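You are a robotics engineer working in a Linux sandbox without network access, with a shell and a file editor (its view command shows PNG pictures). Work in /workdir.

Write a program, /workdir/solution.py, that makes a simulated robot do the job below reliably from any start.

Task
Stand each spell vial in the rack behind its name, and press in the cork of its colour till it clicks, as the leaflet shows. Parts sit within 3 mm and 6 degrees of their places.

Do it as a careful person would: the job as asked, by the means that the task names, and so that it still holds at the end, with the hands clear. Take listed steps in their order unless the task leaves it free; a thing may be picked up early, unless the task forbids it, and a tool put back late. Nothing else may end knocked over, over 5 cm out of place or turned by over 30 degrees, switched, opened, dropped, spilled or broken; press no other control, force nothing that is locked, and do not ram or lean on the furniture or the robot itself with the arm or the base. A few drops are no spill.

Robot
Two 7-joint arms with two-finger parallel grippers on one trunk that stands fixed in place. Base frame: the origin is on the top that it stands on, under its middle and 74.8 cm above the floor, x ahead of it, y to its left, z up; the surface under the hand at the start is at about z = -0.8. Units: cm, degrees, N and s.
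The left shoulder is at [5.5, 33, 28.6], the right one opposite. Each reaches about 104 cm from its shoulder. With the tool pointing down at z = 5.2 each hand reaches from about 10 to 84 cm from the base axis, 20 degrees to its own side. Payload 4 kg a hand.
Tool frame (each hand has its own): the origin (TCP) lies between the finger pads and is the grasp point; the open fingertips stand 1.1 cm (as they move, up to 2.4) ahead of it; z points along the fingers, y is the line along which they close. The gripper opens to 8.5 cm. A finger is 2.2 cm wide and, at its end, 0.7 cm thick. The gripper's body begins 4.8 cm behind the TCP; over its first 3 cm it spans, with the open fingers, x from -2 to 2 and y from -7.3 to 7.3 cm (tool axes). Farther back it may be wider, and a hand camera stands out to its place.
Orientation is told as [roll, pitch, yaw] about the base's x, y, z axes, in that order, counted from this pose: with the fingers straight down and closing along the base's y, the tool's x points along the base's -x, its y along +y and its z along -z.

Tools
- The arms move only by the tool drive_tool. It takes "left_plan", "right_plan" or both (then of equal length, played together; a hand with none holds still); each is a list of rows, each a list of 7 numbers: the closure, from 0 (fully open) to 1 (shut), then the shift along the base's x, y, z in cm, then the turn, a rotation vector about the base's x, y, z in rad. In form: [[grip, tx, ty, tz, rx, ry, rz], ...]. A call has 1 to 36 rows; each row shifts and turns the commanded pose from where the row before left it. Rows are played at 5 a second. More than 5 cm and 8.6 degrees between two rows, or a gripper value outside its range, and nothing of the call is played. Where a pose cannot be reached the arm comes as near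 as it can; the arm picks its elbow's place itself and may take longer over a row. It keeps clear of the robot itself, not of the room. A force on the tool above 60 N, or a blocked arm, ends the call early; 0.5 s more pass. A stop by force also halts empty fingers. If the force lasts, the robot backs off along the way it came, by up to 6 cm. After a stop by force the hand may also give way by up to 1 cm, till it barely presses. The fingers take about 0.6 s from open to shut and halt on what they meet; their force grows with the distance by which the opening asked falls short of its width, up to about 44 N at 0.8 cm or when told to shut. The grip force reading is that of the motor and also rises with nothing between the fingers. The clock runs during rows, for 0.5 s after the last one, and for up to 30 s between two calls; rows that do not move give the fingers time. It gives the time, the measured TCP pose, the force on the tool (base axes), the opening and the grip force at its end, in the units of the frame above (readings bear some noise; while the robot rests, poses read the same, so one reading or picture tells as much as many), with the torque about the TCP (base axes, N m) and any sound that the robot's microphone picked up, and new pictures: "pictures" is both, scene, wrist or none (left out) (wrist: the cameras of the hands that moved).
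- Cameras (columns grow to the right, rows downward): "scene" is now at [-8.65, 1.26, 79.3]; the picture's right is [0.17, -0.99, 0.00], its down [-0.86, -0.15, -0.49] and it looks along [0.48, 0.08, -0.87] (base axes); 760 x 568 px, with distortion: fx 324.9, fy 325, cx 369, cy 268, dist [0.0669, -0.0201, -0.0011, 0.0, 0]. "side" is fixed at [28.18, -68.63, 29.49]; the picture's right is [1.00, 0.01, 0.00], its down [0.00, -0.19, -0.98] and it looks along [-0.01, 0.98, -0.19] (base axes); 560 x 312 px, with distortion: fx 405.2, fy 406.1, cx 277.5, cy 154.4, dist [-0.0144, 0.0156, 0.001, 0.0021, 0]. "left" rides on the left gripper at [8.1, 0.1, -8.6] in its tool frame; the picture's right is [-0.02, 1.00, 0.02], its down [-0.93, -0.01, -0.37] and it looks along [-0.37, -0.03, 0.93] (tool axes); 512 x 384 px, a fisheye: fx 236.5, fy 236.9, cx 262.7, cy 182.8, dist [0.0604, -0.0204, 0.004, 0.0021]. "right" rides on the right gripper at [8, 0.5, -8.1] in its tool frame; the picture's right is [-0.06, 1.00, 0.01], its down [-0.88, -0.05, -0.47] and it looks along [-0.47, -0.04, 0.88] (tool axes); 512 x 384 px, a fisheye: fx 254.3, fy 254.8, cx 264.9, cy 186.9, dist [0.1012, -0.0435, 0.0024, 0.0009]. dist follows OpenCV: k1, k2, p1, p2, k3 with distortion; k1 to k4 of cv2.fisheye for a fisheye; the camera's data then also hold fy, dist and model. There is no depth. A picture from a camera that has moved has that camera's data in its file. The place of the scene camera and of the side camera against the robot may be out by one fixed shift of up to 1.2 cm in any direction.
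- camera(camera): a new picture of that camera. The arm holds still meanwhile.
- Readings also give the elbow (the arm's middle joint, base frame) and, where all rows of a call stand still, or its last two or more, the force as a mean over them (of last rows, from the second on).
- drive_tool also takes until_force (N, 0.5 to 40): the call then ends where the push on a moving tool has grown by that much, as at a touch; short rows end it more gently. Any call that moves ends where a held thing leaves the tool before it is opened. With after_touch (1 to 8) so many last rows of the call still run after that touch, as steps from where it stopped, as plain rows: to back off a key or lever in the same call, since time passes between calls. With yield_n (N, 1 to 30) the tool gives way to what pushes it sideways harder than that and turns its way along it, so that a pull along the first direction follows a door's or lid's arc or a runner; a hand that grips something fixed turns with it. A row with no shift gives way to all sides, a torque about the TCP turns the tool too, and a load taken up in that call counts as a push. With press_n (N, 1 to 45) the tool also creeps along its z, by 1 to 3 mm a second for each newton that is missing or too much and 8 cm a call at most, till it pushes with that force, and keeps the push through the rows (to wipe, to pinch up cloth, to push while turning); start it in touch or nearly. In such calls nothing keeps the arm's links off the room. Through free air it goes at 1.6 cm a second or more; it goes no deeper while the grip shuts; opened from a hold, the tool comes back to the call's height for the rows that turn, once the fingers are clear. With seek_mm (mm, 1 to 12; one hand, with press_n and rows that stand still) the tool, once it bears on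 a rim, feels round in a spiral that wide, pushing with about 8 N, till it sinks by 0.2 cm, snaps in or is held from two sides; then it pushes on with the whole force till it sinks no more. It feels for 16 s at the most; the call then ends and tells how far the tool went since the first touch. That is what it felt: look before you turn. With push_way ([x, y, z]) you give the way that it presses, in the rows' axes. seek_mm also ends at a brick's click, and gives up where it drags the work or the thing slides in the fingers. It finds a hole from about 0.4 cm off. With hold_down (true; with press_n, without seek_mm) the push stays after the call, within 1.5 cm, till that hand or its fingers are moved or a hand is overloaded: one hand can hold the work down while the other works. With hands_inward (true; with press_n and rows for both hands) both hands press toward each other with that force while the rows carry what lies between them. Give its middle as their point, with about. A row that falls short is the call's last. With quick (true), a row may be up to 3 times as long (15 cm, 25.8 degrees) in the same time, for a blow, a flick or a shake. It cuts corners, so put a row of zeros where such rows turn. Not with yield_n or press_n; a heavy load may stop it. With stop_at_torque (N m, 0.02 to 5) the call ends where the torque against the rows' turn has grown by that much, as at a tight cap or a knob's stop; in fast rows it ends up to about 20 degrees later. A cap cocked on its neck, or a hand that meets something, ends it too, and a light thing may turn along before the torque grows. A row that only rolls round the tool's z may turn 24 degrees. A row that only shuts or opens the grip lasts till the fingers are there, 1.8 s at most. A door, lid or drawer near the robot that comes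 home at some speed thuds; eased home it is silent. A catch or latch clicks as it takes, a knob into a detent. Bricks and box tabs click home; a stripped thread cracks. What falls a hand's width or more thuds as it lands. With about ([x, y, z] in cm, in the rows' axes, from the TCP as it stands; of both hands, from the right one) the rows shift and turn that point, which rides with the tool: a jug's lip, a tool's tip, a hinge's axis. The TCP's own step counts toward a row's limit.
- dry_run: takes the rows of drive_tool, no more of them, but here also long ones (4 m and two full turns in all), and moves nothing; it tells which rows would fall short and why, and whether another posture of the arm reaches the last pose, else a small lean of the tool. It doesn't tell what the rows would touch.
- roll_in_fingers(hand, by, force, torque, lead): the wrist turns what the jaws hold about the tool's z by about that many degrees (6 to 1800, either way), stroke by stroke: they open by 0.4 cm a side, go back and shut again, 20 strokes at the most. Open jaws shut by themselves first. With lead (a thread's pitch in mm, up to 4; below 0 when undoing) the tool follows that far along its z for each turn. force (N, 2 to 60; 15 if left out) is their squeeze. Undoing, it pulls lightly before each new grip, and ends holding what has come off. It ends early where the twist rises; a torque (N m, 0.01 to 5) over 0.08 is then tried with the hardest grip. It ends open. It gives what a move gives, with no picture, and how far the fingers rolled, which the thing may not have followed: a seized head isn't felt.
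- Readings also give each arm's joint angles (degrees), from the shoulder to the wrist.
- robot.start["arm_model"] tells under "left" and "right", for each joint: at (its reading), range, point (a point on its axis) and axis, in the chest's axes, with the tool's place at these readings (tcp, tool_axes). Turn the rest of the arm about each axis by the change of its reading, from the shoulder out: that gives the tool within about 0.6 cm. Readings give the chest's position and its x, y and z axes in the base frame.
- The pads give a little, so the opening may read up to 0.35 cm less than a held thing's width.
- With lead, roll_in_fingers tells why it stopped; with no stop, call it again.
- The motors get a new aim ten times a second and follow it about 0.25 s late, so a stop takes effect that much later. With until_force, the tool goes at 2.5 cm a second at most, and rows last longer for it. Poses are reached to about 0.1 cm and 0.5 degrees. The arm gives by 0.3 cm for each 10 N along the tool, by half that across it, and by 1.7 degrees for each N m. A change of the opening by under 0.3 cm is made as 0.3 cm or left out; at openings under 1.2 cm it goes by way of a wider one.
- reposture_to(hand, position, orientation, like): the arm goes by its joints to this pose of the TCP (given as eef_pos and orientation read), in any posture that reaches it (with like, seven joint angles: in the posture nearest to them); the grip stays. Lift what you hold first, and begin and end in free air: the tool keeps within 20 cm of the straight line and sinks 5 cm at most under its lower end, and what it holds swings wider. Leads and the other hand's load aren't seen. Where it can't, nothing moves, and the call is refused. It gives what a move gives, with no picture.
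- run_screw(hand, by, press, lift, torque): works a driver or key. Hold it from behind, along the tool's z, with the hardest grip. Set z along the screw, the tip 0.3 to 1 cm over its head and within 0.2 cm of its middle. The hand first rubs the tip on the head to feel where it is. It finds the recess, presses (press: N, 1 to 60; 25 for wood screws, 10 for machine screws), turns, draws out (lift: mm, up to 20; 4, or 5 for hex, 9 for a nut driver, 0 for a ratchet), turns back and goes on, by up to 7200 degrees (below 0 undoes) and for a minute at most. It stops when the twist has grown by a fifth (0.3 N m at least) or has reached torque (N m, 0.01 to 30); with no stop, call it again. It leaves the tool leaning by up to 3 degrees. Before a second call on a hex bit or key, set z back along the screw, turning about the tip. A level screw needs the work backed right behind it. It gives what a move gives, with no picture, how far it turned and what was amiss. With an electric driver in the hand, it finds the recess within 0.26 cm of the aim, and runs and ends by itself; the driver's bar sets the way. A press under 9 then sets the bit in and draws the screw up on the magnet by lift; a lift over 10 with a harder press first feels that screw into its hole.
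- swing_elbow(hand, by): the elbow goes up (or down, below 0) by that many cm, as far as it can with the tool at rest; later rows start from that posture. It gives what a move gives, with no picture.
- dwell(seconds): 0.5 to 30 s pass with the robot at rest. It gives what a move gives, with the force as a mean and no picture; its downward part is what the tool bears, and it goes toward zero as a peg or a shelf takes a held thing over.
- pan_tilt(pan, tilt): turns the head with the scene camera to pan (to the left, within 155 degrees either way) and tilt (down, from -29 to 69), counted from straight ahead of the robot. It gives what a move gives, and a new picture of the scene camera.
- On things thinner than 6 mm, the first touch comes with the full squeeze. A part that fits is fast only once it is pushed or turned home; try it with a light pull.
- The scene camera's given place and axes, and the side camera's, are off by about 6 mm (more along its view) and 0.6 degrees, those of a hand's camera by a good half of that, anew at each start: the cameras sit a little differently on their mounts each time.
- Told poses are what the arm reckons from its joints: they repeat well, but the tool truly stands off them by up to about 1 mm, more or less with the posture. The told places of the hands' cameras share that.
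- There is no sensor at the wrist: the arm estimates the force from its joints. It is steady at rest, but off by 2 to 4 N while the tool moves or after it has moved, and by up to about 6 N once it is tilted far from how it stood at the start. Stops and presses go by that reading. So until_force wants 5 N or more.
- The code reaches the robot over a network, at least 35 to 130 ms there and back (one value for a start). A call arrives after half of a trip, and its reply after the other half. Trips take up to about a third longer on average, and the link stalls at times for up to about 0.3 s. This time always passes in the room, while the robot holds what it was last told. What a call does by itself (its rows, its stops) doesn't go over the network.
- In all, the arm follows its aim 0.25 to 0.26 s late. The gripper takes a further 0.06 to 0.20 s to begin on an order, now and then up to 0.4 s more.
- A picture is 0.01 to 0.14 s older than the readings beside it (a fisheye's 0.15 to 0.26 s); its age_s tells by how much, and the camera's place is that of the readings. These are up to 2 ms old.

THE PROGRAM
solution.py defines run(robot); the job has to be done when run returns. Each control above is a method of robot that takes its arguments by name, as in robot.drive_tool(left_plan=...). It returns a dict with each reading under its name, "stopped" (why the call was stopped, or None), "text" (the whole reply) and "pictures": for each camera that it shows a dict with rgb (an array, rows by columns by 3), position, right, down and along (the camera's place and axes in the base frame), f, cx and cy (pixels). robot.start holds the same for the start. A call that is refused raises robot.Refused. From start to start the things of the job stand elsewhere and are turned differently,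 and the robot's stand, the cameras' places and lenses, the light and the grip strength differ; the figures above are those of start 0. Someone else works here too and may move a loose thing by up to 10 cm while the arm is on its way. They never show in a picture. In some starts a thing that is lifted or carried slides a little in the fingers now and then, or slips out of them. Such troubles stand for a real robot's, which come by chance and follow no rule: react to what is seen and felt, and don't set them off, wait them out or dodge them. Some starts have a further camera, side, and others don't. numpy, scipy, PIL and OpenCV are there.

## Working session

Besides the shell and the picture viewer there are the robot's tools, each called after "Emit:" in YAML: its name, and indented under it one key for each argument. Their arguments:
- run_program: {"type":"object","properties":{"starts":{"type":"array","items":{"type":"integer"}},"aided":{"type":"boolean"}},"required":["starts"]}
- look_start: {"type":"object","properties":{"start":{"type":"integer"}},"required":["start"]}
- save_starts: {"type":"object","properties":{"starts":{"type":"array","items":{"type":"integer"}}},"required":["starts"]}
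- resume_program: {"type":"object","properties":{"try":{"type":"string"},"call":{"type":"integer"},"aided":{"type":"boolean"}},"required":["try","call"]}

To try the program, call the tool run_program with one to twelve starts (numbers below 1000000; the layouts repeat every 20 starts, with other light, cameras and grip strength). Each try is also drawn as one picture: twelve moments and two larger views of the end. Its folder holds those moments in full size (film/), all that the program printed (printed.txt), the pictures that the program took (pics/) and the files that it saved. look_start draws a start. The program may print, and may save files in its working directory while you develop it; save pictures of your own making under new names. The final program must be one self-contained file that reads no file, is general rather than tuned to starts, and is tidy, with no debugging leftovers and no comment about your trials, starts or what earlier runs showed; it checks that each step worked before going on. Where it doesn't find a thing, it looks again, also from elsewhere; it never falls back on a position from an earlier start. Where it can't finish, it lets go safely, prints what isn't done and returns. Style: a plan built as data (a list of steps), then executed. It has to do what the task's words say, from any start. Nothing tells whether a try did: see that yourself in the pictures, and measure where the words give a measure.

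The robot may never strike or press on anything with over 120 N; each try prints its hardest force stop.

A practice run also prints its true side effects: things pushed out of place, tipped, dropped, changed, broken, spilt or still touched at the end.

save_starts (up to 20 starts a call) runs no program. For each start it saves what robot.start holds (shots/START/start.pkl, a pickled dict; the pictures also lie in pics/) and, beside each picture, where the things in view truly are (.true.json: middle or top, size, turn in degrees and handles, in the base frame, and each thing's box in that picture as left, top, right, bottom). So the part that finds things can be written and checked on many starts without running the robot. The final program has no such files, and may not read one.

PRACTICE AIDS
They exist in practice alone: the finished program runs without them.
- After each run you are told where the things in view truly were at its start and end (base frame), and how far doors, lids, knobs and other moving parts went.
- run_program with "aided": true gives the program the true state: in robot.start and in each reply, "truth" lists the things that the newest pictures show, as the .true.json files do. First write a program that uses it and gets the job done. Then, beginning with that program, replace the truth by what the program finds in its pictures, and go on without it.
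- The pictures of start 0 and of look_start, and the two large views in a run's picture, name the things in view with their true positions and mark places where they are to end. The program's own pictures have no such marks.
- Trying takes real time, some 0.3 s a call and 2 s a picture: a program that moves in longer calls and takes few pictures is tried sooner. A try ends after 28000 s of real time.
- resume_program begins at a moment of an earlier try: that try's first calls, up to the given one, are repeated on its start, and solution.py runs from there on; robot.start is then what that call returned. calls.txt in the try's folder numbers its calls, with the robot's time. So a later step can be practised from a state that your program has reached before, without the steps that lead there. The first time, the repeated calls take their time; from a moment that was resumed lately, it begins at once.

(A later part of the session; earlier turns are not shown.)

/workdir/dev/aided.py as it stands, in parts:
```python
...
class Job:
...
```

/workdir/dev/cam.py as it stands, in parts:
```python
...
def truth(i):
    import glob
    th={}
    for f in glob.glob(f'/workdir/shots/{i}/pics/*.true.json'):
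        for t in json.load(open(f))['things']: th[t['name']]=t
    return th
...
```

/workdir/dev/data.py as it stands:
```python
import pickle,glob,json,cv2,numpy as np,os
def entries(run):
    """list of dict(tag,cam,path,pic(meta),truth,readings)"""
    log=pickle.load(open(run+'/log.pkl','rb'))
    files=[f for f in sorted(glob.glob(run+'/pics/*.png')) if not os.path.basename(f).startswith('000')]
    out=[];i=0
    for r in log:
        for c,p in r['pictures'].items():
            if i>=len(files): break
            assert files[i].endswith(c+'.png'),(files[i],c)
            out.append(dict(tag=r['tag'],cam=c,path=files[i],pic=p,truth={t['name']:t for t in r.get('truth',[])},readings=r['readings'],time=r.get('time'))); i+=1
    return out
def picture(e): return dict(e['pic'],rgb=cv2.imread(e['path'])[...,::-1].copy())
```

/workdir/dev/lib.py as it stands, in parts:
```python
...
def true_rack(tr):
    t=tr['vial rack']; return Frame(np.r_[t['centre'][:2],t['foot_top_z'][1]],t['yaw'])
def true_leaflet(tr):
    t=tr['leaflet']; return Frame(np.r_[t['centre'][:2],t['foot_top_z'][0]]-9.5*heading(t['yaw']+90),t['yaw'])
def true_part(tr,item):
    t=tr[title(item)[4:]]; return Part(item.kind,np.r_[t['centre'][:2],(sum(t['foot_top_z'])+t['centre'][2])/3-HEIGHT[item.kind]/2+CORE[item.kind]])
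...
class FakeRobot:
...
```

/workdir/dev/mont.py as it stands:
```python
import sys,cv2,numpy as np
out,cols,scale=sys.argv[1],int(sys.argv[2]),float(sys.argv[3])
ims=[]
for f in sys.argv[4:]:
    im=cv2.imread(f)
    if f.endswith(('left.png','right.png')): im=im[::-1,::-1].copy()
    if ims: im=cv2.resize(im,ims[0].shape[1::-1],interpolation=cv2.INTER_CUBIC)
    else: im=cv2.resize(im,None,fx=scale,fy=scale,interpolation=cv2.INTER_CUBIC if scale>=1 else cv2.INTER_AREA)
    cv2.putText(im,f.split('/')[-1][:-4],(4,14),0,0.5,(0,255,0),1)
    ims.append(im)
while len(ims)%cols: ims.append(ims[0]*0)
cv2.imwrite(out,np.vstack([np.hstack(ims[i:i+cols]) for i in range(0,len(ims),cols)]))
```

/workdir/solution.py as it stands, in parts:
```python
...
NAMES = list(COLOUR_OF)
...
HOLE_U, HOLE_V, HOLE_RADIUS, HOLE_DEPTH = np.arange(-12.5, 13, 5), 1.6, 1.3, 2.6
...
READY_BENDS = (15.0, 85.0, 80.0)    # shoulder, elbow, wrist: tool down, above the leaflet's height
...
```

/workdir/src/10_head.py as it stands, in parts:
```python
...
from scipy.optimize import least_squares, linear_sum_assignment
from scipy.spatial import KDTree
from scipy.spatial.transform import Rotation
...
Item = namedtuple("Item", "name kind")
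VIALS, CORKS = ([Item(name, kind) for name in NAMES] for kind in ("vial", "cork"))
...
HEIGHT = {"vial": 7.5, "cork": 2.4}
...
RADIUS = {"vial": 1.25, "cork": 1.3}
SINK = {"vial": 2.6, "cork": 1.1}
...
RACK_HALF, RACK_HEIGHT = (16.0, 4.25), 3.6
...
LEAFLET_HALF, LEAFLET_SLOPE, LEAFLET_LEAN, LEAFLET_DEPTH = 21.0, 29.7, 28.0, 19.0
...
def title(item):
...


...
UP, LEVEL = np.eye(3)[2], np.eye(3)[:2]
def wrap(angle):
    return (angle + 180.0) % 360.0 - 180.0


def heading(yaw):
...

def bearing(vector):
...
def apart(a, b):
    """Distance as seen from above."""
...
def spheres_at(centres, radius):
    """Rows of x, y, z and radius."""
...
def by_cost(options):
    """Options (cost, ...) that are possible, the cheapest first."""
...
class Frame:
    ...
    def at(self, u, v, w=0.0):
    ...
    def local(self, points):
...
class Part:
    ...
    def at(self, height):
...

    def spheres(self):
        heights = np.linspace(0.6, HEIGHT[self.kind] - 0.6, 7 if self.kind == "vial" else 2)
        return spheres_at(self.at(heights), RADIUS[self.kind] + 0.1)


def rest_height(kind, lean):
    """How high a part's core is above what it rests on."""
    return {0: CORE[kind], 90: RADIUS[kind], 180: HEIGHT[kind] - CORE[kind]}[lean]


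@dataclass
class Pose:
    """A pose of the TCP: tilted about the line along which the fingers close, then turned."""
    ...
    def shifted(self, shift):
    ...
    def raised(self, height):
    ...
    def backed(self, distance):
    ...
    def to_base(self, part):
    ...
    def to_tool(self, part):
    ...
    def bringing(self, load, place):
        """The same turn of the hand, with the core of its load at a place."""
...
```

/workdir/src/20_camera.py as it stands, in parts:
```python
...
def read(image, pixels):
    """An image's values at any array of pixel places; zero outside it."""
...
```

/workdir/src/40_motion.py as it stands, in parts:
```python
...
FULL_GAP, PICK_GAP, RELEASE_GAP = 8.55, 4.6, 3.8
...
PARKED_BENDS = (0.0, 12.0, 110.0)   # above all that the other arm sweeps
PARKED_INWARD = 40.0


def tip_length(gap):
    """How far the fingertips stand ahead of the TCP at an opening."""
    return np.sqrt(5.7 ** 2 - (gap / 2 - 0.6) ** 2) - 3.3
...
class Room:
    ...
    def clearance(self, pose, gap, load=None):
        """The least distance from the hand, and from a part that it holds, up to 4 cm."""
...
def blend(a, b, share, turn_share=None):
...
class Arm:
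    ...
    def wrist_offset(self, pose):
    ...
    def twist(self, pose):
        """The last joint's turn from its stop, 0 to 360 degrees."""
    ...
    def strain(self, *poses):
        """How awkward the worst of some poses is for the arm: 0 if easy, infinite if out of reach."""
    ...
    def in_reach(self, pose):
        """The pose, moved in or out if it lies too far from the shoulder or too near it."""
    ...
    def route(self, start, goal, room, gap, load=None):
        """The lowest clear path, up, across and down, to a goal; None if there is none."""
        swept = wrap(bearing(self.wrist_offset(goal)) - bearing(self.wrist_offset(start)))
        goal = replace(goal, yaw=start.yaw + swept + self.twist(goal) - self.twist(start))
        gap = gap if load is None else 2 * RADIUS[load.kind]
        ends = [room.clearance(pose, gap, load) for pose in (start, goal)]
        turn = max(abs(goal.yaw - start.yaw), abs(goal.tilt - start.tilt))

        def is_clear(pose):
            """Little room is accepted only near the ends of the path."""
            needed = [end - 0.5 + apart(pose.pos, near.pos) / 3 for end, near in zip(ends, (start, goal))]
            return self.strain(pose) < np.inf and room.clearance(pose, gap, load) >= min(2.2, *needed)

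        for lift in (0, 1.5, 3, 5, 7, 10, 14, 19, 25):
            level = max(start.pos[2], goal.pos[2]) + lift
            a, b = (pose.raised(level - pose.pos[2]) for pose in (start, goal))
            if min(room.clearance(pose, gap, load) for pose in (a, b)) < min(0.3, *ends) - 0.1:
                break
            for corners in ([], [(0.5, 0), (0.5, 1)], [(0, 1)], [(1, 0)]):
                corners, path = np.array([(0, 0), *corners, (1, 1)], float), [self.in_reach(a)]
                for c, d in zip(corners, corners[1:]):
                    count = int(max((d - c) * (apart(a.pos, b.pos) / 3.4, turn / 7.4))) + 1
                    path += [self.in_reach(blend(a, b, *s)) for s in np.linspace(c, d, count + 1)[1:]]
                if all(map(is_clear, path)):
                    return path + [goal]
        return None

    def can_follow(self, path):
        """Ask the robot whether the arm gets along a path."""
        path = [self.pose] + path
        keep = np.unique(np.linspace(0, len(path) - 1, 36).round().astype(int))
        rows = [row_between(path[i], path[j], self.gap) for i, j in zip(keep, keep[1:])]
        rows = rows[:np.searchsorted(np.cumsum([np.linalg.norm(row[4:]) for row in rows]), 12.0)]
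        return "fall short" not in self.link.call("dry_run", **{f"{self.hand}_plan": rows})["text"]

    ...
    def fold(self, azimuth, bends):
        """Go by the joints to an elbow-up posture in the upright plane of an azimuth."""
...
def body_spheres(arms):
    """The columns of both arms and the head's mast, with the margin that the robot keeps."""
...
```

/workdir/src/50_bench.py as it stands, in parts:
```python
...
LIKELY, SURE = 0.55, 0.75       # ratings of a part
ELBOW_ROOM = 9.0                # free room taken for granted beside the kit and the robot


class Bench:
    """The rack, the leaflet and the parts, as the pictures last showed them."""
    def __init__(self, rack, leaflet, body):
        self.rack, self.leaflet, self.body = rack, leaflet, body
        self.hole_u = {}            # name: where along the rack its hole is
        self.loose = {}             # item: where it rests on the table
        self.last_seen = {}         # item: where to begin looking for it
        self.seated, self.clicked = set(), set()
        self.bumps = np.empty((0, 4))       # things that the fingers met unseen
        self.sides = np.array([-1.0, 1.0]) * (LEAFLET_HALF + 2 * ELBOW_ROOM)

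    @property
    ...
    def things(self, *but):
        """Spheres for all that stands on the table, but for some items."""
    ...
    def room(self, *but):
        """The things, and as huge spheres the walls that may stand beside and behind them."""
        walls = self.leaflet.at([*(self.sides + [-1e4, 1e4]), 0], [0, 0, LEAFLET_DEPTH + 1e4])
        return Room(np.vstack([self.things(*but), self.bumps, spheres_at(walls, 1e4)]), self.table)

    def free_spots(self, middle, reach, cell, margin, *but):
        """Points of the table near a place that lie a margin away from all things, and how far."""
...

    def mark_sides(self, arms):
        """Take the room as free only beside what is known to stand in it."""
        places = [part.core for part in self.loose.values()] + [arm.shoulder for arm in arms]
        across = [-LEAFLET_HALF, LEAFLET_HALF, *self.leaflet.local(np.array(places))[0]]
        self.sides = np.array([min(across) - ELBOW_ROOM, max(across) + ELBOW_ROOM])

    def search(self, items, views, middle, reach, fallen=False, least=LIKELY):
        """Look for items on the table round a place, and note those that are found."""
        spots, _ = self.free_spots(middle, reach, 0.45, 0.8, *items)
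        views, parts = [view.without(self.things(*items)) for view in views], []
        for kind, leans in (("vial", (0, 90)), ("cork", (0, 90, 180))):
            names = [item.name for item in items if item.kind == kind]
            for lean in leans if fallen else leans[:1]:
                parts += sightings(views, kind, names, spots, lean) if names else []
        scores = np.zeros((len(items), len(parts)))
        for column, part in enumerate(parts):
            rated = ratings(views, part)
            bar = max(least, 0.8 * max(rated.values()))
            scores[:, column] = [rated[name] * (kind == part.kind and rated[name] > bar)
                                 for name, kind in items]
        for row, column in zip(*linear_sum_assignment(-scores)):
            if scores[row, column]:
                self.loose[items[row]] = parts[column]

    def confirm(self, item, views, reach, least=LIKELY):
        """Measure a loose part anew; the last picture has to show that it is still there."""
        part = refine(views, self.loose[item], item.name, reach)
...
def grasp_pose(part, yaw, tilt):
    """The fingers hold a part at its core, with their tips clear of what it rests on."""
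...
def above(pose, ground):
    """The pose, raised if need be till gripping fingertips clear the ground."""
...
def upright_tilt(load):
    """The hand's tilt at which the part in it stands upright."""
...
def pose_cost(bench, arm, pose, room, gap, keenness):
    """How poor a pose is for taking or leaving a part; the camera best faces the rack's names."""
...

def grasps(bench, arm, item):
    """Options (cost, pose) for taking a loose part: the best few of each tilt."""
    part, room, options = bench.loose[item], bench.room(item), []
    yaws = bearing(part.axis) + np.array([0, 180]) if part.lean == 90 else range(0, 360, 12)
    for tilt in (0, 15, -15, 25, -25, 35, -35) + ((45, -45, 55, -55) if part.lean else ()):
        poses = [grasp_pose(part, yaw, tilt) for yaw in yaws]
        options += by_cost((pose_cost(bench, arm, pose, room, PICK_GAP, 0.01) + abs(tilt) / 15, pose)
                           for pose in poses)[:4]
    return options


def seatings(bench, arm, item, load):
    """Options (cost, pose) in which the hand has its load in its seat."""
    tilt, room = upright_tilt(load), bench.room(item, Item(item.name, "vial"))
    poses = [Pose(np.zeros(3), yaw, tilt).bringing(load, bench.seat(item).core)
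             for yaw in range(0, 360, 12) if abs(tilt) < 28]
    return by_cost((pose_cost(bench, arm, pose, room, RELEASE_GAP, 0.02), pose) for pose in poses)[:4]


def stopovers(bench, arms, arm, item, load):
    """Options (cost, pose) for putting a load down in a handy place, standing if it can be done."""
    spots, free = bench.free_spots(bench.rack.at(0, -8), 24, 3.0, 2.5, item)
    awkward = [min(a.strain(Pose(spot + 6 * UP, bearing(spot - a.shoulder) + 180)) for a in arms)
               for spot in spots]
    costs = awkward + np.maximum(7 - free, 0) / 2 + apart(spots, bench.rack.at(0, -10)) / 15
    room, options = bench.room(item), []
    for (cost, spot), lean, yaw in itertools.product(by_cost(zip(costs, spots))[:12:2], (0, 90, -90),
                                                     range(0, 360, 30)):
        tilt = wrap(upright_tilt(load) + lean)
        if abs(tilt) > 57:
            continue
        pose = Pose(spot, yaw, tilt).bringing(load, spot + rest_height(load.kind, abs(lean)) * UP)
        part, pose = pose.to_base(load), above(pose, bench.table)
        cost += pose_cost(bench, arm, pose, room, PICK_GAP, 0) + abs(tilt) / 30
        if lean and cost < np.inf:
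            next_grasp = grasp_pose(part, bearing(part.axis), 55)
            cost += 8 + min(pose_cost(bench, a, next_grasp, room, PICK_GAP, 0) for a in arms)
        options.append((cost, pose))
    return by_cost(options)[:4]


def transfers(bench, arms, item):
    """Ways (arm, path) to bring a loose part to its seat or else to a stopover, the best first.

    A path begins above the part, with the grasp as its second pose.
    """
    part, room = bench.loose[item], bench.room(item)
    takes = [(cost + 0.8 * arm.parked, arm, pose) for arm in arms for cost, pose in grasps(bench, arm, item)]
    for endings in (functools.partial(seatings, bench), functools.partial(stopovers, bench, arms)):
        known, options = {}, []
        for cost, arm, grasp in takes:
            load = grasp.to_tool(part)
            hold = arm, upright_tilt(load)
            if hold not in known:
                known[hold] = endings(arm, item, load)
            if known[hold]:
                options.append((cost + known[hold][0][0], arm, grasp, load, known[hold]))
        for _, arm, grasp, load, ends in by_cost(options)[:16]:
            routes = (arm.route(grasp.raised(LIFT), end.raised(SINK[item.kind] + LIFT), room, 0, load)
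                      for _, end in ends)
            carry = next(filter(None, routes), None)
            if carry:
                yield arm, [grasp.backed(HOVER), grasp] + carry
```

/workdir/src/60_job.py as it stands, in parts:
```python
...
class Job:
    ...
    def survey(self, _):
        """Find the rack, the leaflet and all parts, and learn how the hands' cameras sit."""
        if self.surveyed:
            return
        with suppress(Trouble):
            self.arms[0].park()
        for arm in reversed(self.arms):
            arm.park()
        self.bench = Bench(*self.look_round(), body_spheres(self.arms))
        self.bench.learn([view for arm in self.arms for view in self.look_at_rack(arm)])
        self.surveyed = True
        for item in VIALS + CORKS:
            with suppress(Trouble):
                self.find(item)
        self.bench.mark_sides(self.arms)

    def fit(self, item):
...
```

View /workdir/start0/pics/000_scene.png

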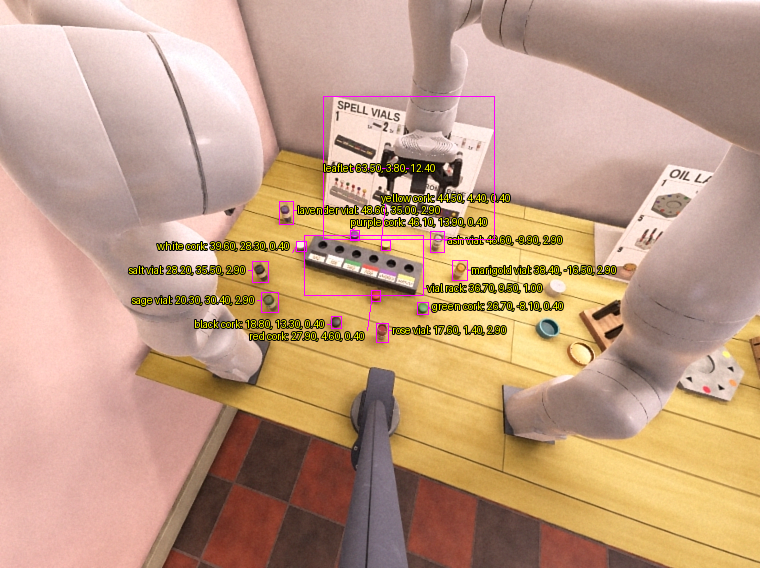

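```bash
cd /workdir/dev && cat > p1.py <<'EOF'
from lib import *
import cam
def bench_of(i):
    job=Job(FakeRobot(i)); tr={**cam.truth(i+20),**cam.truth(i)}
    b=Bench(true_rack(tr),true_leaflet(tr),body_spheres(job.arms)); b.hole_u=dict(zip(NAMES,HOLE_U))
    for it in VIALS+CORKS:
        if title(it)[4:] in tr:
            p=true_part(tr,it); p.core[2]=b.table+CORE[it.kind]; b.loose[it]=p
        else: print('  no truth',it)
    b.mark_sides(job.arms); job.bench=b
    return job,b
def ready(arm,b):
    az=bearing(b.rack.origin-arm.shoulder); got={}
    class L:
        readings=arm.link.readings
        def call(s,c,**a): got.update(a); return {'stopped':None}
    l=arm.link; arm.link=L(); arm.fold(az,READY_BENDS); arm.link=l
    r,t,y=got['orientation']; return Pose(np.array(got['position']),y,t,r)
if __name__=='__main__':
  for i in map(int,sys.argv[1:]):
    job,b=bench_of(i); out=[]; cur=None; pose=None; T=0
    for a in job.arms: a.parked=True
    for it in VIALS+CORKS:
        if it not in b.loose: b.seated.add(it); continue
        for k in range(4):
            t0=time.time(); n=0; ok=False
            for arm,path in transfers(b,job.arms,it):
                n+=1
                st=pose if arm is cur else ready(arm,b)
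                if arm.route(st,path[0],b.room(),PICK_GAP): ok=True; break
            if not ok: out.append(f'FAIL {it} {b.loose[it].core.round()} n={n}'); break
            cur=arm
            for a in job.arms: a.parked=a is not arm
            load=path[1].to_tool(b.loose.pop(it)); ends=seatings(b,arm,it,load); T=max(T,time.time()-t0)
            out.append(f'{arm.hand[0]}{path[1].tilt:+.0f}'+('' if n==1 else f'#{n}')+('' if ends else '>'))
            if ends: b.seated.add(it); pose=ends[0][1].backed(HOVER); break
            end=stopovers(b,job.arms,arm,it,load)[0][1]; b.loose[it]=end.to_base(load); pose=end.backed(HOVER)
    print(i,'T%.1f'%T,*out,flush=True)
EOF
(python3 p1.py 0 1 2 3 4 5 6 7 8 9 > /tmp/a.txt 2>&1 & python3 p1.py 10 11 12 13 14 15 16 17 18 19 > /tmp/b.txt 2>&1; wait); cat /tmp/a.txt /tmp/b.txt
```

```text
0 T0.7 r+15 r+0 r+0 r+0 l+0 l+0 r+0 l+15 l+0 l+0 l+15 l+15
1 T0.7 r+0 r+0 r+0 l+0 l+0 l+0 r+0 r+0 r+0 r+0 r+0 r+0
2 T0.6 r-15 r+0 r+0 l+0 r+0 r+0 r+15 r+0 l+0 l+0 FAIL Item(name='lavender', kind='cork') [40.  5.  1.] n=0 l+15
3 T0.8 r-25 r+0 r-25 l+0 r-15 r+0 r+0 r+0 r+0 r+0 r+0 r+0
4 T1.3 r-25 l+0 FAIL Item(name='sage', kind='vial') [14. 32.  4.] n=0 l+0 r+0 r+0 r+0 r+0 r+25 r+0 r+15 r+15
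5 T0.7 r+0 l+0 l+0 l+0 l+0 l+0 l+25 r+0 l+25 r+0 r+15 r+15
6 T0.7 r+0 l-15 l+0 l-25 l+0 l+0 l+0 r+0 r+15 r+0 r+15 l+15
7 T0.6 r-15 r+0 l+0 l+0 l+15 l+0 l+0 r+0 r+0 r+0 l+0 l+15
8 T0.6 r-25 l+0 r+0 l+0 l+0 l+0 l+0 r+0 r+15 r+0 r+0 r+15
9 T0.5 r-15 r+0 l+0 l+0 l+0 l+0 l+15 r+0 r+0 r+0 l+0 l+0
10 T0.7 r-15 r+0 r+15 r+0 l+0 l+0 l+15 r+0 r+0 r+0 l+15 l+15
11 T0.6 l+15 l+0 l+15 l+0 l+0 l+0 r+0 r+0 r+0 r+0 l+0 l+0
12 T1.0 r+0 r+15 r+25 r+0 r-25 r+0 r+0 r-35> r+15 r+25 r+0 r+15 r+0
13 T0.6 r+0 r+0 r+15 l+0 l+0 l+0 l+0 l+0 l+0 r+0 r+15 r+0
14 T0.6 r-15 r+0 r+15 l+0 l+0 l+0 r+0 r+0 r+0 r+0 r+0 l+0
15 T0.6 r+0 l-15 l+0 l+0 l+0 l-15 l+0 r+0 l+0 l+0 r+15 l+0
16 T0.6 r+0 r+0 r+0 l+0 l+0 l+0 l+0 r+0 r+0 r+0 r+0 r+0
17 T0.6 r+0 r+0 r+0 l+0 l+0 l+0 l+0 r+0 r+0 r+0 r+15 r+0
18 T0.6 r+0 r+0 r+15 l+0 l+0 l+0 l+0 r+0 l+0 r+0 r+0 r+0
19 T0.6 r+0 r+0 r+0 l+0 l+15 l+0 l+0 r+0 r+0 r+0 r+15 r+15
```

```bash
cd /workdir/dev && cat > p2.py <<'EOF'
from p1 import *
for i,it in ((2,Item('lavender','cork')),(4,Item('sage','vial'))):
    job,b=bench_of(i)
    order=VIALS+CORKS
    for o in order[:order.index(it)]: b.loose.pop(o); b.seated.add(o)
    p=b.loose[it]; print(i,it,p.core,'rack',np.round(b.rack.local(p.core),1),'leaf',np.round(b.leaflet.local(p.core),1),b.rack,b.leaflet,b.sides)
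    print([(o,round(apart(q.core,p.core),1)) for o,q in b.loose.items() if apart(q.core,p.core)<14])
    for arm in job.arms:
        g=grasps(b,arm,it); print(arm.hand,arm.shoulder,[(round(c,1),q.yaw,q.tilt) for c,q in g])
        room=b.room(it)
        for tilt in (0,15,-15,25,-25,35,-35,45,-45):
            row=[]
            for yaw in range(0,360,12):
                q=grasp_pose(p,yaw,tilt); s=arm.strain(q,q.backed(HOVER),q.raised(HOVER))
                f=min(room.clearance(x,PICK_GAP) for x in (q,q.backed(3),q.backed(HOVER),q.raised(4)))
                row.append('   .' if s==np.inf else '%4.1f'%f)
            print('%3d'%tilt,''.join(row))
EOF
python3 p2.py; python3 mont.py ../pics/m.png 2 1 ../shots/2/pics/000_scene.png ../shots/4/pics/000_scene.png
```

```text
2 Item(name='lavender', kind='cork') [40.1   5.2   1.05] rack [-3.6 10. ] leaf [ 5.  -4.3] Frame(origin=array([30. ,  2. ,  2.9]), yaw=-92.0) Frame(origin=array([44.5014469 , 10.16579786, -0.7       ]), yaw=-91.0) [-31.13895905  52.85098883]
[(Item(name='lavender', kind='cork'), np.float64(0.0)), (Item(name='marigold', kind='cork'), np.float64(8.4))]
right [  6.01 -33.02  28.59] []
  0 -0.3-0.3-0.3-0.3   .   .-0.3-0.2-0.2-0.3-0.1-0.1-0.7-1.2-1.2-1.2-1.2-0.9-0.4 0.0-0.1-0.3-0.2-0.2-0.3-0.1 0.1-0.3-0.3-0.2
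 15 -0.0-0.2 0.0   .   .   .-0.7-0.7-0.2 0.0-0.5-0.4-0.3-0.2-0.8-1.0-1.0-0.6 0.1 0.3-0.6-0.4-0.2-0.7-0.8-0.6-0.8-0.2 0.0-0.2
-15 -1.4-1.4-1.4-1.4   .-0.6-0.4-0.2-0.7-0.8-0.8-1.2-1.2-1.2-1.2-1.2-1.2-1.2-1.2-1.2-0.8-0.7-0.7-0.2 0.0-1.2-1.4-1.4-1.4-1.2
 25 -1.2-1.2-1.2   .   .   .-1.1-0.7-0.4-0.6-0.5-1.4-1.4-1.4-0.9-1.4-1.4-1.1-1.0-0.9-1.3-0.4-0.3-0.8-1.0-1.2-1.1-1.2-1.2-1.2
-25 -1.4-1.4-1.4-1.4   .-1.3-0.4-0.3-0.8-1.0-1.2-1.2-1.2-1.2-1.2-1.2-1.2-1.2-1.2-1.2-1.2-1.1-0.7-0.4-0.6-1.2-1.4-1.4-1.4-1.2
 35 -5.4-5.1   .   .   .   .   .-0.9-0.4-1.4-1.3-1.4-1.6-1.8-1.5-2.2-2.1-1.4-1.4-1.4-1.3-1.0-0.3-1.0-1.2-1.2-1.2-2.7-4.1-5.1
-35 -2.2-2.1-1.4-1.4   .-1.3-1.0-0.3-1.0-1.2-1.2-1.2-2.7-4.1-5.1-5.4-5.1   .   .   .   .   .-0.9-0.4-1.4-1.3-1.4-1.6-1.8-1.5
 45    .   .   .   .   .   .   .   .   .-1.4-1.4-1.9-3.3-3.8-2.5-3.7-3.6-2.7   .   .   .   .-0.7-1.2-1.2-1.5-4.6-5.8-8.1-9.9
-45 -3.7-3.6-2.7   .   .   .   .-0.7-1.2-1.2-1.5-4.6-5.8-8.1-9.9   .   .   .   .   .   .   .   .   .-1.4-1.6-1.9-3.3-3.8-2.5
left [ 6.01 32.98 28.59] []
  0 -0.3-0.3-0.3-0.3-0.2-0.1-0.3-0.2-0.2-0.3-0.1-0.1-0.7-1.2-1.2-1.2-1.2-0.9-0.4 0.0-0.1-0.3-0.2-0.2-0.3-0.1   .   .-0.3-0.2
 15 -0.0-0.2 0.0-0.2-0.9-0.7-0.7-0.7-0.2 0.0-0.5-0.4-0.3-0.2-0.8-1.0-1.0-0.6 0.1 0.3-0.6-0.4-0.2-0.7-0.8-0.6   .   . 0.0-0.2
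-15 -1.4-1.4-1.4-1.4-1.1-0.6-0.4-0.2-0.7-0.8-0.8-1.2-1.2-1.2-1.2-1.2-1.2-1.2-1.2-1.2-0.8-0.7-0.7-0.2 0.0-1.2   .   .-1.4-1.2
 25 -1.2-1.2-1.2-1.2-1.0-1.2-1.1-0.7-0.4-0.6-0.5-1.4-1.4-1.4-0.9-1.4-1.4-1.1-1.0-0.9-1.3-0.4-0.3-0.8-1.0-1.2   .   .   .-1.2
-25 -1.4-1.4-1.4-1.4-1.4-1.3-0.4-0.3-0.8-1.0-1.2-1.2-1.2-1.2-1.2-1.2-1.2-1.2-1.2-1.2-1.2-1.1-0.7-0.4-0.6-1.2-1.4   .-1.4-1.2
 35 -5.4-5.1-4.1-2.4-1.2-1.2-1.2-0.9-0.4-1.4   .   .   .   .   .-2.2-2.1-1.4-1.4-1.4-1.3-1.0-0.3-1.0-1.2-1.2   .   .   .-5.1
-35 -2.2-2.1-1.4-1.4-1.4-1.3-1.0-0.3-1.0-1.2-1.2-1.2-2.7-4.1-5.1-5.4-5.1-4.1-2.4-1.2-1.2-1.2-0.9-0.4-1.4   .   .   .   .   .
 45 -10.4-9.7-7.7-6.0-4.4-1.2-1.2-1.2-1.1   .   .   .   .   .   .-3.7-3.6-2.7-3.2-2.2-1.4-1.4-0.7-1.2-1.2   .   .   .   .   .
-45 -3.7-3.6-2.7-3.2-2.2-1.6-1.4-0.7-1.2-1.2   .   .   .   .   .-10.4-9.7-7.7-6.0-4.4-1.2-1.2-1.2-1.1   .   .   .   .   .   .
4 Item(name='sage', kind='vial') [14.  31.5  4.5] rack [-24.8 -13.8] leaf [-26.6 -29.6] Frame(origin=array([26.9,  6.2,  2.9]), yaw=-92.0) Frame(origin=array([43.6,  4.9, -0.7]), yaw=-90.0) [-37.1  46.9]
[(Item(name='sage', kind='vial'), np.float64(0.0)), (Item(name='ash', kind='cork'), np.float64(8.5))]
right [  5.99 -33.    28.59] [(np.float64(5.8), 180, -35)]
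  0 -7.5-7.5-7.5-6.3-5.2-6.4   .   .-6.4-5.6-4.6-4.6-5.3-5.4-5.2-5.3-5.4-4.6-4.6-5.2-6.4-6.2-6.2-6.4-5.6-6.0-7.3-7.5-7.5-7.5
 15 -7.0-6.6   .   .   .   .   .   .   .   .   .   .-9.2-10.8-12.5-11.2-9.6-8.1-7.5-7.3-6.6-5.7-4.8-4.4-5.0-5.6-5.1-6.2-7.1-6.9
-15 -11.2-9.6-8.1-7.5-7.3-6.6-5.7   .-3.7-2.5-2.5-2.7-2.7-2.4-2.2-2.3-2.6   .   .   .   .   .   .   .   .   .   .-9.2-10.8-12.5
 25 -5.4   .   .   .   .   .   .   .   .   .   .   .   .   .-10.9-9.9-8.3-7.4-7.5-6.4-5.1-4.5-4.1-4.2-3.9-3.5-4.7-5.5-5.4-5.2
-25 -9.9-8.3-7.1-7.5-6.4-5.1-4.5   .-3.0-2.0-1.4-1.3-1.1-0.8-0.6-0.7   .   .   .   .   .   .   .   .   .   .   .   .   .-10.9
 35 -3.1   .   .   .   .   .   .   .   .   .   .   .   .   .-10.9-9.8-8.1-7.5-6.3-5.6-4.9-4.3-3.5-2.5-2.5-3.2-3.5-3.5-3.2-3.0
-35 -9.8-8.1-6.5-5.8-5.6-4.9-4.3   .-2.5-1.5-0.8-0.3 0.3-0.7-0.8 0.9   .   .   .   .   .   .   .   .   .   .   .   .   .-10.9
 45    .   .   .   .   .   .   .   .   .   .   .   .   .   .   .-7.9-7.5-7.5-6.3-5.6-4.7-4.1-2.9-2.1-1.8-1.8-1.6-1.3-0.8-0.6
-45 -7.9-6.7-5.8-5.8-5.6-4.7-4.1   .-2.1-1.1-0.8-0.3 0.1-1.4-1.4   .   .   .   .   .   .   .   .   .   .   .   .   .   .   .
left [ 5.99 33.   28.59] []
  0    .   .   .   .   .   .   .   .   .   .   .   .   .   .   .   .   .   .   .   .   .   .   .   .   .   .   .   .   .   .
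 15    .   .   .   .   .   .   .   .   .   .   .   .   .   .   .   .   .   .   .   .   .   .   .   .   .   .   .   .   .   .
-15    .   .   .   .   .   .   .   .   .   .   .   .   .   .   .   .   .   .   .   .   .   .   .   .   .   .   .   .   .   .
 25    .   .   .   .   .   .   .   .   .   .   .   .   .   .   .   .   .   .   .   .   .   .   .   .   .   .   .   .   .   .
-25    .   .   .   .   .   .   .   .   .   .   .   .   .   .   .   .   .   .   .   .   .   .   .   .   .   .   .   .   .   .
 35    .   .   .   .   .   .   .   .   .   .   .   .   .   .   .   .   .   .   .   .   .   .   .   .   .   .   .   .   .   .
-35    .   .   .   .   .   .   .   .   .   .   .   .   .   .   .   .   .   .   .   .   .   .   .   .   .   .   .   .   .   .
 45    .   .   .   .   .   .   .   .   .   .   .   .   .   .   .   .   .   .   .   .   .   .   .   .   .   .   .   .   .   .
-45    .   .   .   .   .   .   .   .   .   .-0.8-0.3 0.1-1.4-1.4 1.0-0.6-6.3-11.4   .   .   .   .   .   .   .   .   .   .   .
```

View /workdir/pics/m.png

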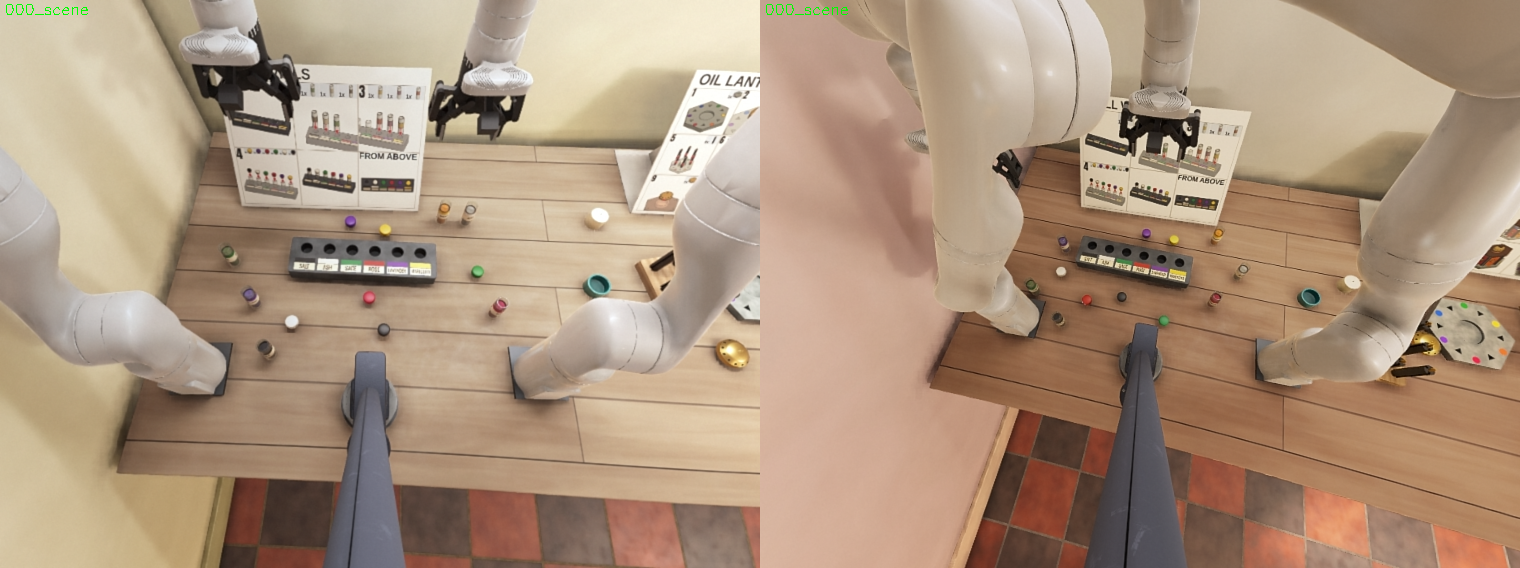

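```bash
cd /workdir/dev && python3 - <<'EOF'
import re
p='/workdir/src/10_head.py'; s=open(p).read()
old=s[s.index("    def spheres(self):"):s.index("def rest_height")]
new='''    def spheres(self):
        """A row of spheres along the axis, and small ones round the rim."""
        height, radius = HEIGHT[self.kind], RADIUS[self.kind]
        across = np.linalg.svd(self.axis[None])[2][1:]
        ring = np.array([heading(yaw)[:2] for yaw in range(0, 360, 45)]) @ across
        return np.vstack([spheres_at(self.at(np.linspace(0.6, height - radius, int(height))), radius + 0.05),
                          spheres_at(self.at(height - 0.35) + (radius - 0.3) * ring, 0.4)])


'''
open(p,'w').write(s.replace(old,new))
EOF
cat > p3.py <<'EOF'
from p1 import *
i,it=4,Item('sage','vial')
job,b=bench_of(i); order=VIALS+CORKS
for o in order[:order.index(it)]: b.loose.pop(o); b.seated.add(o)
arm=job.arms[0]; c,g=grasps(b,arm,it)[0]; load=g.to_tool(b.loose[it]); room=b.room(it)
print(g,arm.strain(g),arm.twist(g),np.linalg.norm(arm.wrist_offset(g)))
ends=stopovers(b,job.arms,arm,it,load); print(ends)
for h in (0,3.2,5,8,12): print(h,room.clearance(g.raised(h),2.5,load),room.clearance(g.raised(h),2.5),arm.strain(g.raised(h)))
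for _,e in ends: print(arm.twist(e),arm.route(g.raised(LIFT),e.raised(SINK['vial']+LIFT),room,0,load) is not None)
EOF
python3 p3.py; python3 p1.py 2; grep -n "sage\|TROUBLE\|relocate" ../runs/008_start4/printed.txt | cut -c1-250 | head -20
```

```text
Pose(pos=array([14.80300701, 31.5       ,  5.64681286]), yaw=180, tilt=-35, roll=0.0) 0.44951224495600073 112.38500018694965 69.798048979824
[(np.float64(1.861442238240853), Pose(pos=array([7.60029785, 9.88069948, 5.64681286]), yaw=210, tilt=-35.0, roll=0.0)), (np.float64(2.161140446496271), Pose(pos=array([ 6.10186637, 12.47919597,  5.64681286]), yaw=0, tilt=-35.0, roll=0.0)), (np.float64(2.161140446496271), Pose(pos=array([ 7.60029785, 12.07769247,  5.64681286]), yaw=150, tilt=-35.0, roll=0.0)), (np.float64(2.161140446496271), Pose(pos=array([ 7.70788039, 12.47919597,  5.64681286]), yaw=180, tilt=-35.0, roll=0.0))]
0 0.8926606485248474 0.8926606485248474 0.44951224495600073
3.2 0.9167820311412873 0.9167820311412873 0.495408627336424
5 0.7656093356439486 0.7656093356439486 0.5372171710178968
8 0.7656093356439486 0.7656093356439486 0.6322174219067023
12 -0.2451910539844313 0.5425018383345321 0.8072990098625183
138.16742544781818 False
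248.79984857868817 False
85.13388291658363 False
113.1762555835063 False
2 T0.7 r-15 r+0 r+0 l+0 r+0 r+0 r+15 r+0 l+0 l+0 l+0 l+15
17:TROUBLE 86.5 ('over', ('vial', 'salt')) the right arm has no clear way to its goal
```

```bash
cd /workdir/dev && python3 - <<'EOF'
p='/workdir/src/40_motion.py'; s=open(p).read()
old=s[s.index("        for lift in (0, 1.5, 3, 5, 7, 10, 14, 19, 25):"):s.index("    def can_follow")]
new='''        levels = []
        for lift in (0, 1.5, 3, 5, 7, 10, 14, 19, 25):
            pair = [p.raised(max(start.pos[2], goal.pos[2]) + lift - p.pos[2]) for p in (start, goal)]
            if min(room.clearance(pose, gap, load) for pose in pair) < min(0.3, *ends) - 0.1:
                break
            levels.append(pair)
        sideways = heading(bearing(goal.pos - start.pos) + 90)
        for bulge, (a, b), corners in itertools.product((0, 8, -8), levels, TURN_TIMINGS):
            path = [self.in_reach(a)]
            for c, d in zip(np.array(corners), corners[1:]):
                count = int(max((d - c) * ((apart(a.pos, b.pos) + abs(bulge)) / 3.4, turn / 7.4))) + 1
                for share, turn_share in np.linspace(c, d, count + 1)[1:]:
                    detour = bulge * min(1, 5 * share, 5 - 5 * share) * sideways
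                    path.append(self.in_reach(blend(a, b, share, turn_share).shifted(detour)))
            if all(map(is_clear, path)):
                return path + [goal]
        return None

'''
s=s.replace(old,new)
s=s.replace('''PARKED_INWARD = 40.0
''','''PARKED_INWARD = 40.0

# Shares of the way and of the turn: the hand turns all along, midway, first or last.
TURN_TIMINGS = [[(0, 0), *corners, (1, 1)] for corners in ([], [(0.5, 0), (0.5, 1)], [(0, 1)], [(1, 0)])]
''')
open(p,'w').write(s)

p='/workdir/src/50_bench.py'; s=open(p).read()
s=s.replace('''ELBOW_ROOM = 9.0                # free room taken for granted beside the kit and the robot
''','''ELBOW_ROOM = 9.0                # free room taken for granted beside the kit and the robot
FINGER_ROOM = 3.5               # and beside a part that has been moved
''')
s=s.replace('''        self.bumps = np.empty((0, 4))       # things that the fingers met unseen
        self.sides = np.array([-1.0, 1.0]) * (LEAFLET_HALF + 2 * ELBOW_ROOM)
''','''        self.tried_grasps = []
        self.sides = np.array([-1.0, 1.0]) * (LEAFLET_HALF + ELBOW_ROOM)
        self.make_room(np.vstack([body[:, :3], rack.at([-RACK_HALF[0], RACK_HALF[0]], 0)]), ELBOW_ROOM)
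''')
s=s.replace("self.things(*but), self.bumps, spheres_at","self.things(*but), spheres_at")
old=s[s.index("    def mark_sides"):s.index("    def search")]
s=s.replace(old,'''    def make_room(self, places, margin):
        """Take the room as free only beside what is known to stand in it."""
        across, _ = self.leaflet.local(places)
        self.sides = np.array([min(self.sides[0], across.min() - margin),
                               max(self.sides[1], across.max() + margin)])

''')
s=s.replace('''            if scores[row, column]:
                self.loose[items[row]] = parts[column]
''','''            if scores[row, column]:
                item, part = items[row], parts[column]
                self.make_room(part.core, FINGER_ROOM if item in self.last_seen else ELBOW_ROOM)
                self.loose[item], self.last_seen[item] = part, part.core
''')
old=s[s.index("def grasps("):s.index("def seatings")]
s=s.replace(old,'''def grasps(bench, arm, item):
    """Options (cost, pose) for taking a loose part: the best few of each tilt."""
    part, room, options = bench.loose[item], bench.room(item), []
    failed = [pose for pose in bench.tried_grasps if apart(pose.pos, part.core) < 2]

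    def cost(pose):
        repeats = sum(abs(wrap(pose.yaw - old.yaw)) < 30 for old in failed)
        return pose_cost(bench, arm, pose, room, PICK_GAP, 0.01) + abs(pose.tilt) / 15 + 1.5 * repeats

    yaws = bearing(part.axis) + np.array([0, 180]) if part.lean == 90 else range(0, 360, 8)
    for tilt in (0, 15, -15, 25, -25, 35, -35, 42, -42) + ((48, -48, 55, -55) if part.lean else ()):
        poses = [grasp_pose(part, yaw, tilt) for yaw in yaws]
        options += by_cost((cost(pose), pose) for pose in poses)[:4]
    return options


''')
old=s[s.index("def stopovers("):s.index("def transfers")]
s=s.replace(old,'''def stopovers(bench, arms, arm, item, load):
    """Options (cost, pose) for putting a load down in a handy place, standing if it can be done."""
    room, front = bench.room(item), bench.rack.at(0, -10)
    spots, free = bench.free_spots(front, 27, 3.0, 2.5, item)
    on_table = Delaunay(bench.things(item)[:, :2]).find_simplex(spots[:, :2]) >= 0
    costs = np.where(on_table, np.maximum(7 - free, 0) / 2 + apart(spots, front) / 15, np.inf)

    def ways_down(spot):
        for lean, yaw in itertools.product((0, 90, -90), range(0, 360, 30)):
            tilt = wrap(upright_tilt(load) + lean)
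            if abs(tilt) > 57:
                continue
            pose = Pose(spot, yaw, tilt).bringing(load, spot + rest_height(load.kind, abs(lean)) * UP)
            part, pose = pose.to_base(load), above(pose, bench.table)
            retakes = ([grasp_pose(part, bearing(part.axis), 55)] if lean else
                       [grasp_pose(part, bench.rack.yaw + turn, 0) for turn in (0, 90, 180)])
            retaking = min(pose_cost(bench, a, grasp, room, PICK_GAP, 0) for a in arms for grasp in retakes)
            yield pose_cost(bench, arm, pose, room, PICK_GAP, 0) + retaking + abs(lean) / 10, pose

    return by_cost((spot_cost + cost, pose) for spot_cost, spot in by_cost(zip(costs, spots))[:30:3]
                   for cost, pose in by_cost(ways_down(spot))[:2])[:6]


''')
open(p,'w').write(s)
p='/workdir/src/10_head.py'; s=open(p).read()
s=s.replace("from scipy.spatial import KDTree","from scipy.spatial import Delaunay, KDTree"); open(p,'w').write(s)
p='/workdir/src/60_job.py'; s=open(p).read()
s=s.replace("        self.bench.mark_sides(self.arms)\n",""); open(p,'w').write(s)
p='p1.py'; s=open(p).read()
s=s.replace("b.mark_sides(job.arms);","[b.make_room(p.core,ELBOW_ROOM) for p in b.loose.values()];"); open(p,'w').write(s)
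EOF
(python3 p1.py 0 1 2 3 4 5 6 7 8 9 > /tmp/a.txt 2>&1 & python3 p1.py 10 11 12 13 14 15 16 17 18 19 > /tmp/b.txt 2>&1; wait); cat /tmp/a.txt /tmp/b.txt
```

```text
0 T1.1 r-15 r+0 r+0 r+0 l+0 l+0 r+0 l+15 l+0 l+0 l+15 l+15
1 T1.1 r+0 r+0 r+0 l+0 l+0 l+0 r+0 r+0 r+0 r+0 r+0 r+0
2 T1.1 r+25 r+0 r+0 l+0 r+0 r+0 r+15 r+0 l+0 l+0 l+0 l+15
3 T1.1 r-25 r+0 r-25 l+0 r-15 r+0 r+0 r+0 r+0 r+0 r+0 l+0
4 T6.6 r-25 l+0 l-42> r+0 l+0 r+0 r+0 r+0 r+0 r+15 r+0 r+15 r+0
5 T1.0 r+0 l+0 l+0 l+0 l+0 l+0 l+25 r+0 l+15 r+0 r+0 r+15
6 T1.2 r+0 l-25 l+0 l-25 l+0 l+0 l+0 r+0 r+15 r+0 r+15 l+0
7 T1.1 r+0 r+0 l+0 l+0 l+15 l+0 l+0 r+0 r+0 r+0 l+0 l+15
8 T1.0 r-25 l+0 r+0 l+0 l+0 l+0 l+0 r+0 r+15 r+0 r+0 r+15
9 T0.9 r-15 r+0 l+0 l+0 l+0 l+0 l+15 r+0 r+0 r+0 l+0 l+0
10 T1.1 r-15 r+0 r+15 r+0 l+0 l+0 l+15 r+0 r+0 r+0 l+15 l+15
11 T0.9 l+15 l+0 l+15 l+0 l+0 l+0 r+0 r+0 r+0 r+0 l+0 l+0
12 T4.7 r+0 r+15 r+25 r+0 r-25 r+0 r+0 r-25 r+25 r+0 r+15 r+0
13 T1.2 r+0 r+0 r+15 l+0 l+0 l+0 l+0 l+0 l+0 r+0 r+15 r+0
14 T1.7 r-15 r+0 r+15 l+0 l+0 l+0 r+0 r+0 r+0 r+0 r+0 r+0
15 T1.1 r+0 l-15 l+0 l+0 l+0 l-15 l+0 r+0 l+0 l+0 l+15 l+0
16 T1.1 r+0 r+0 r+0 l+0 l+0 l+0 l+0 r+0 r+0 r+0 r+0 r+0
17 T1.1 r+0 r+0 r+0 l+0 l+0 l+0 l+0 r+0 r+0 r+0 r+15 r+0
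18 T0.9 r+0 r+0 r+15 l+0 l+0 l+0 l+0 r+0 l+0 r+0 r+0 r+0
19 T1.0 r+0 r+0 r+0 l+0 l+15 l+0 l+0 r+0 r+0 r+0 r+0 r+0
```

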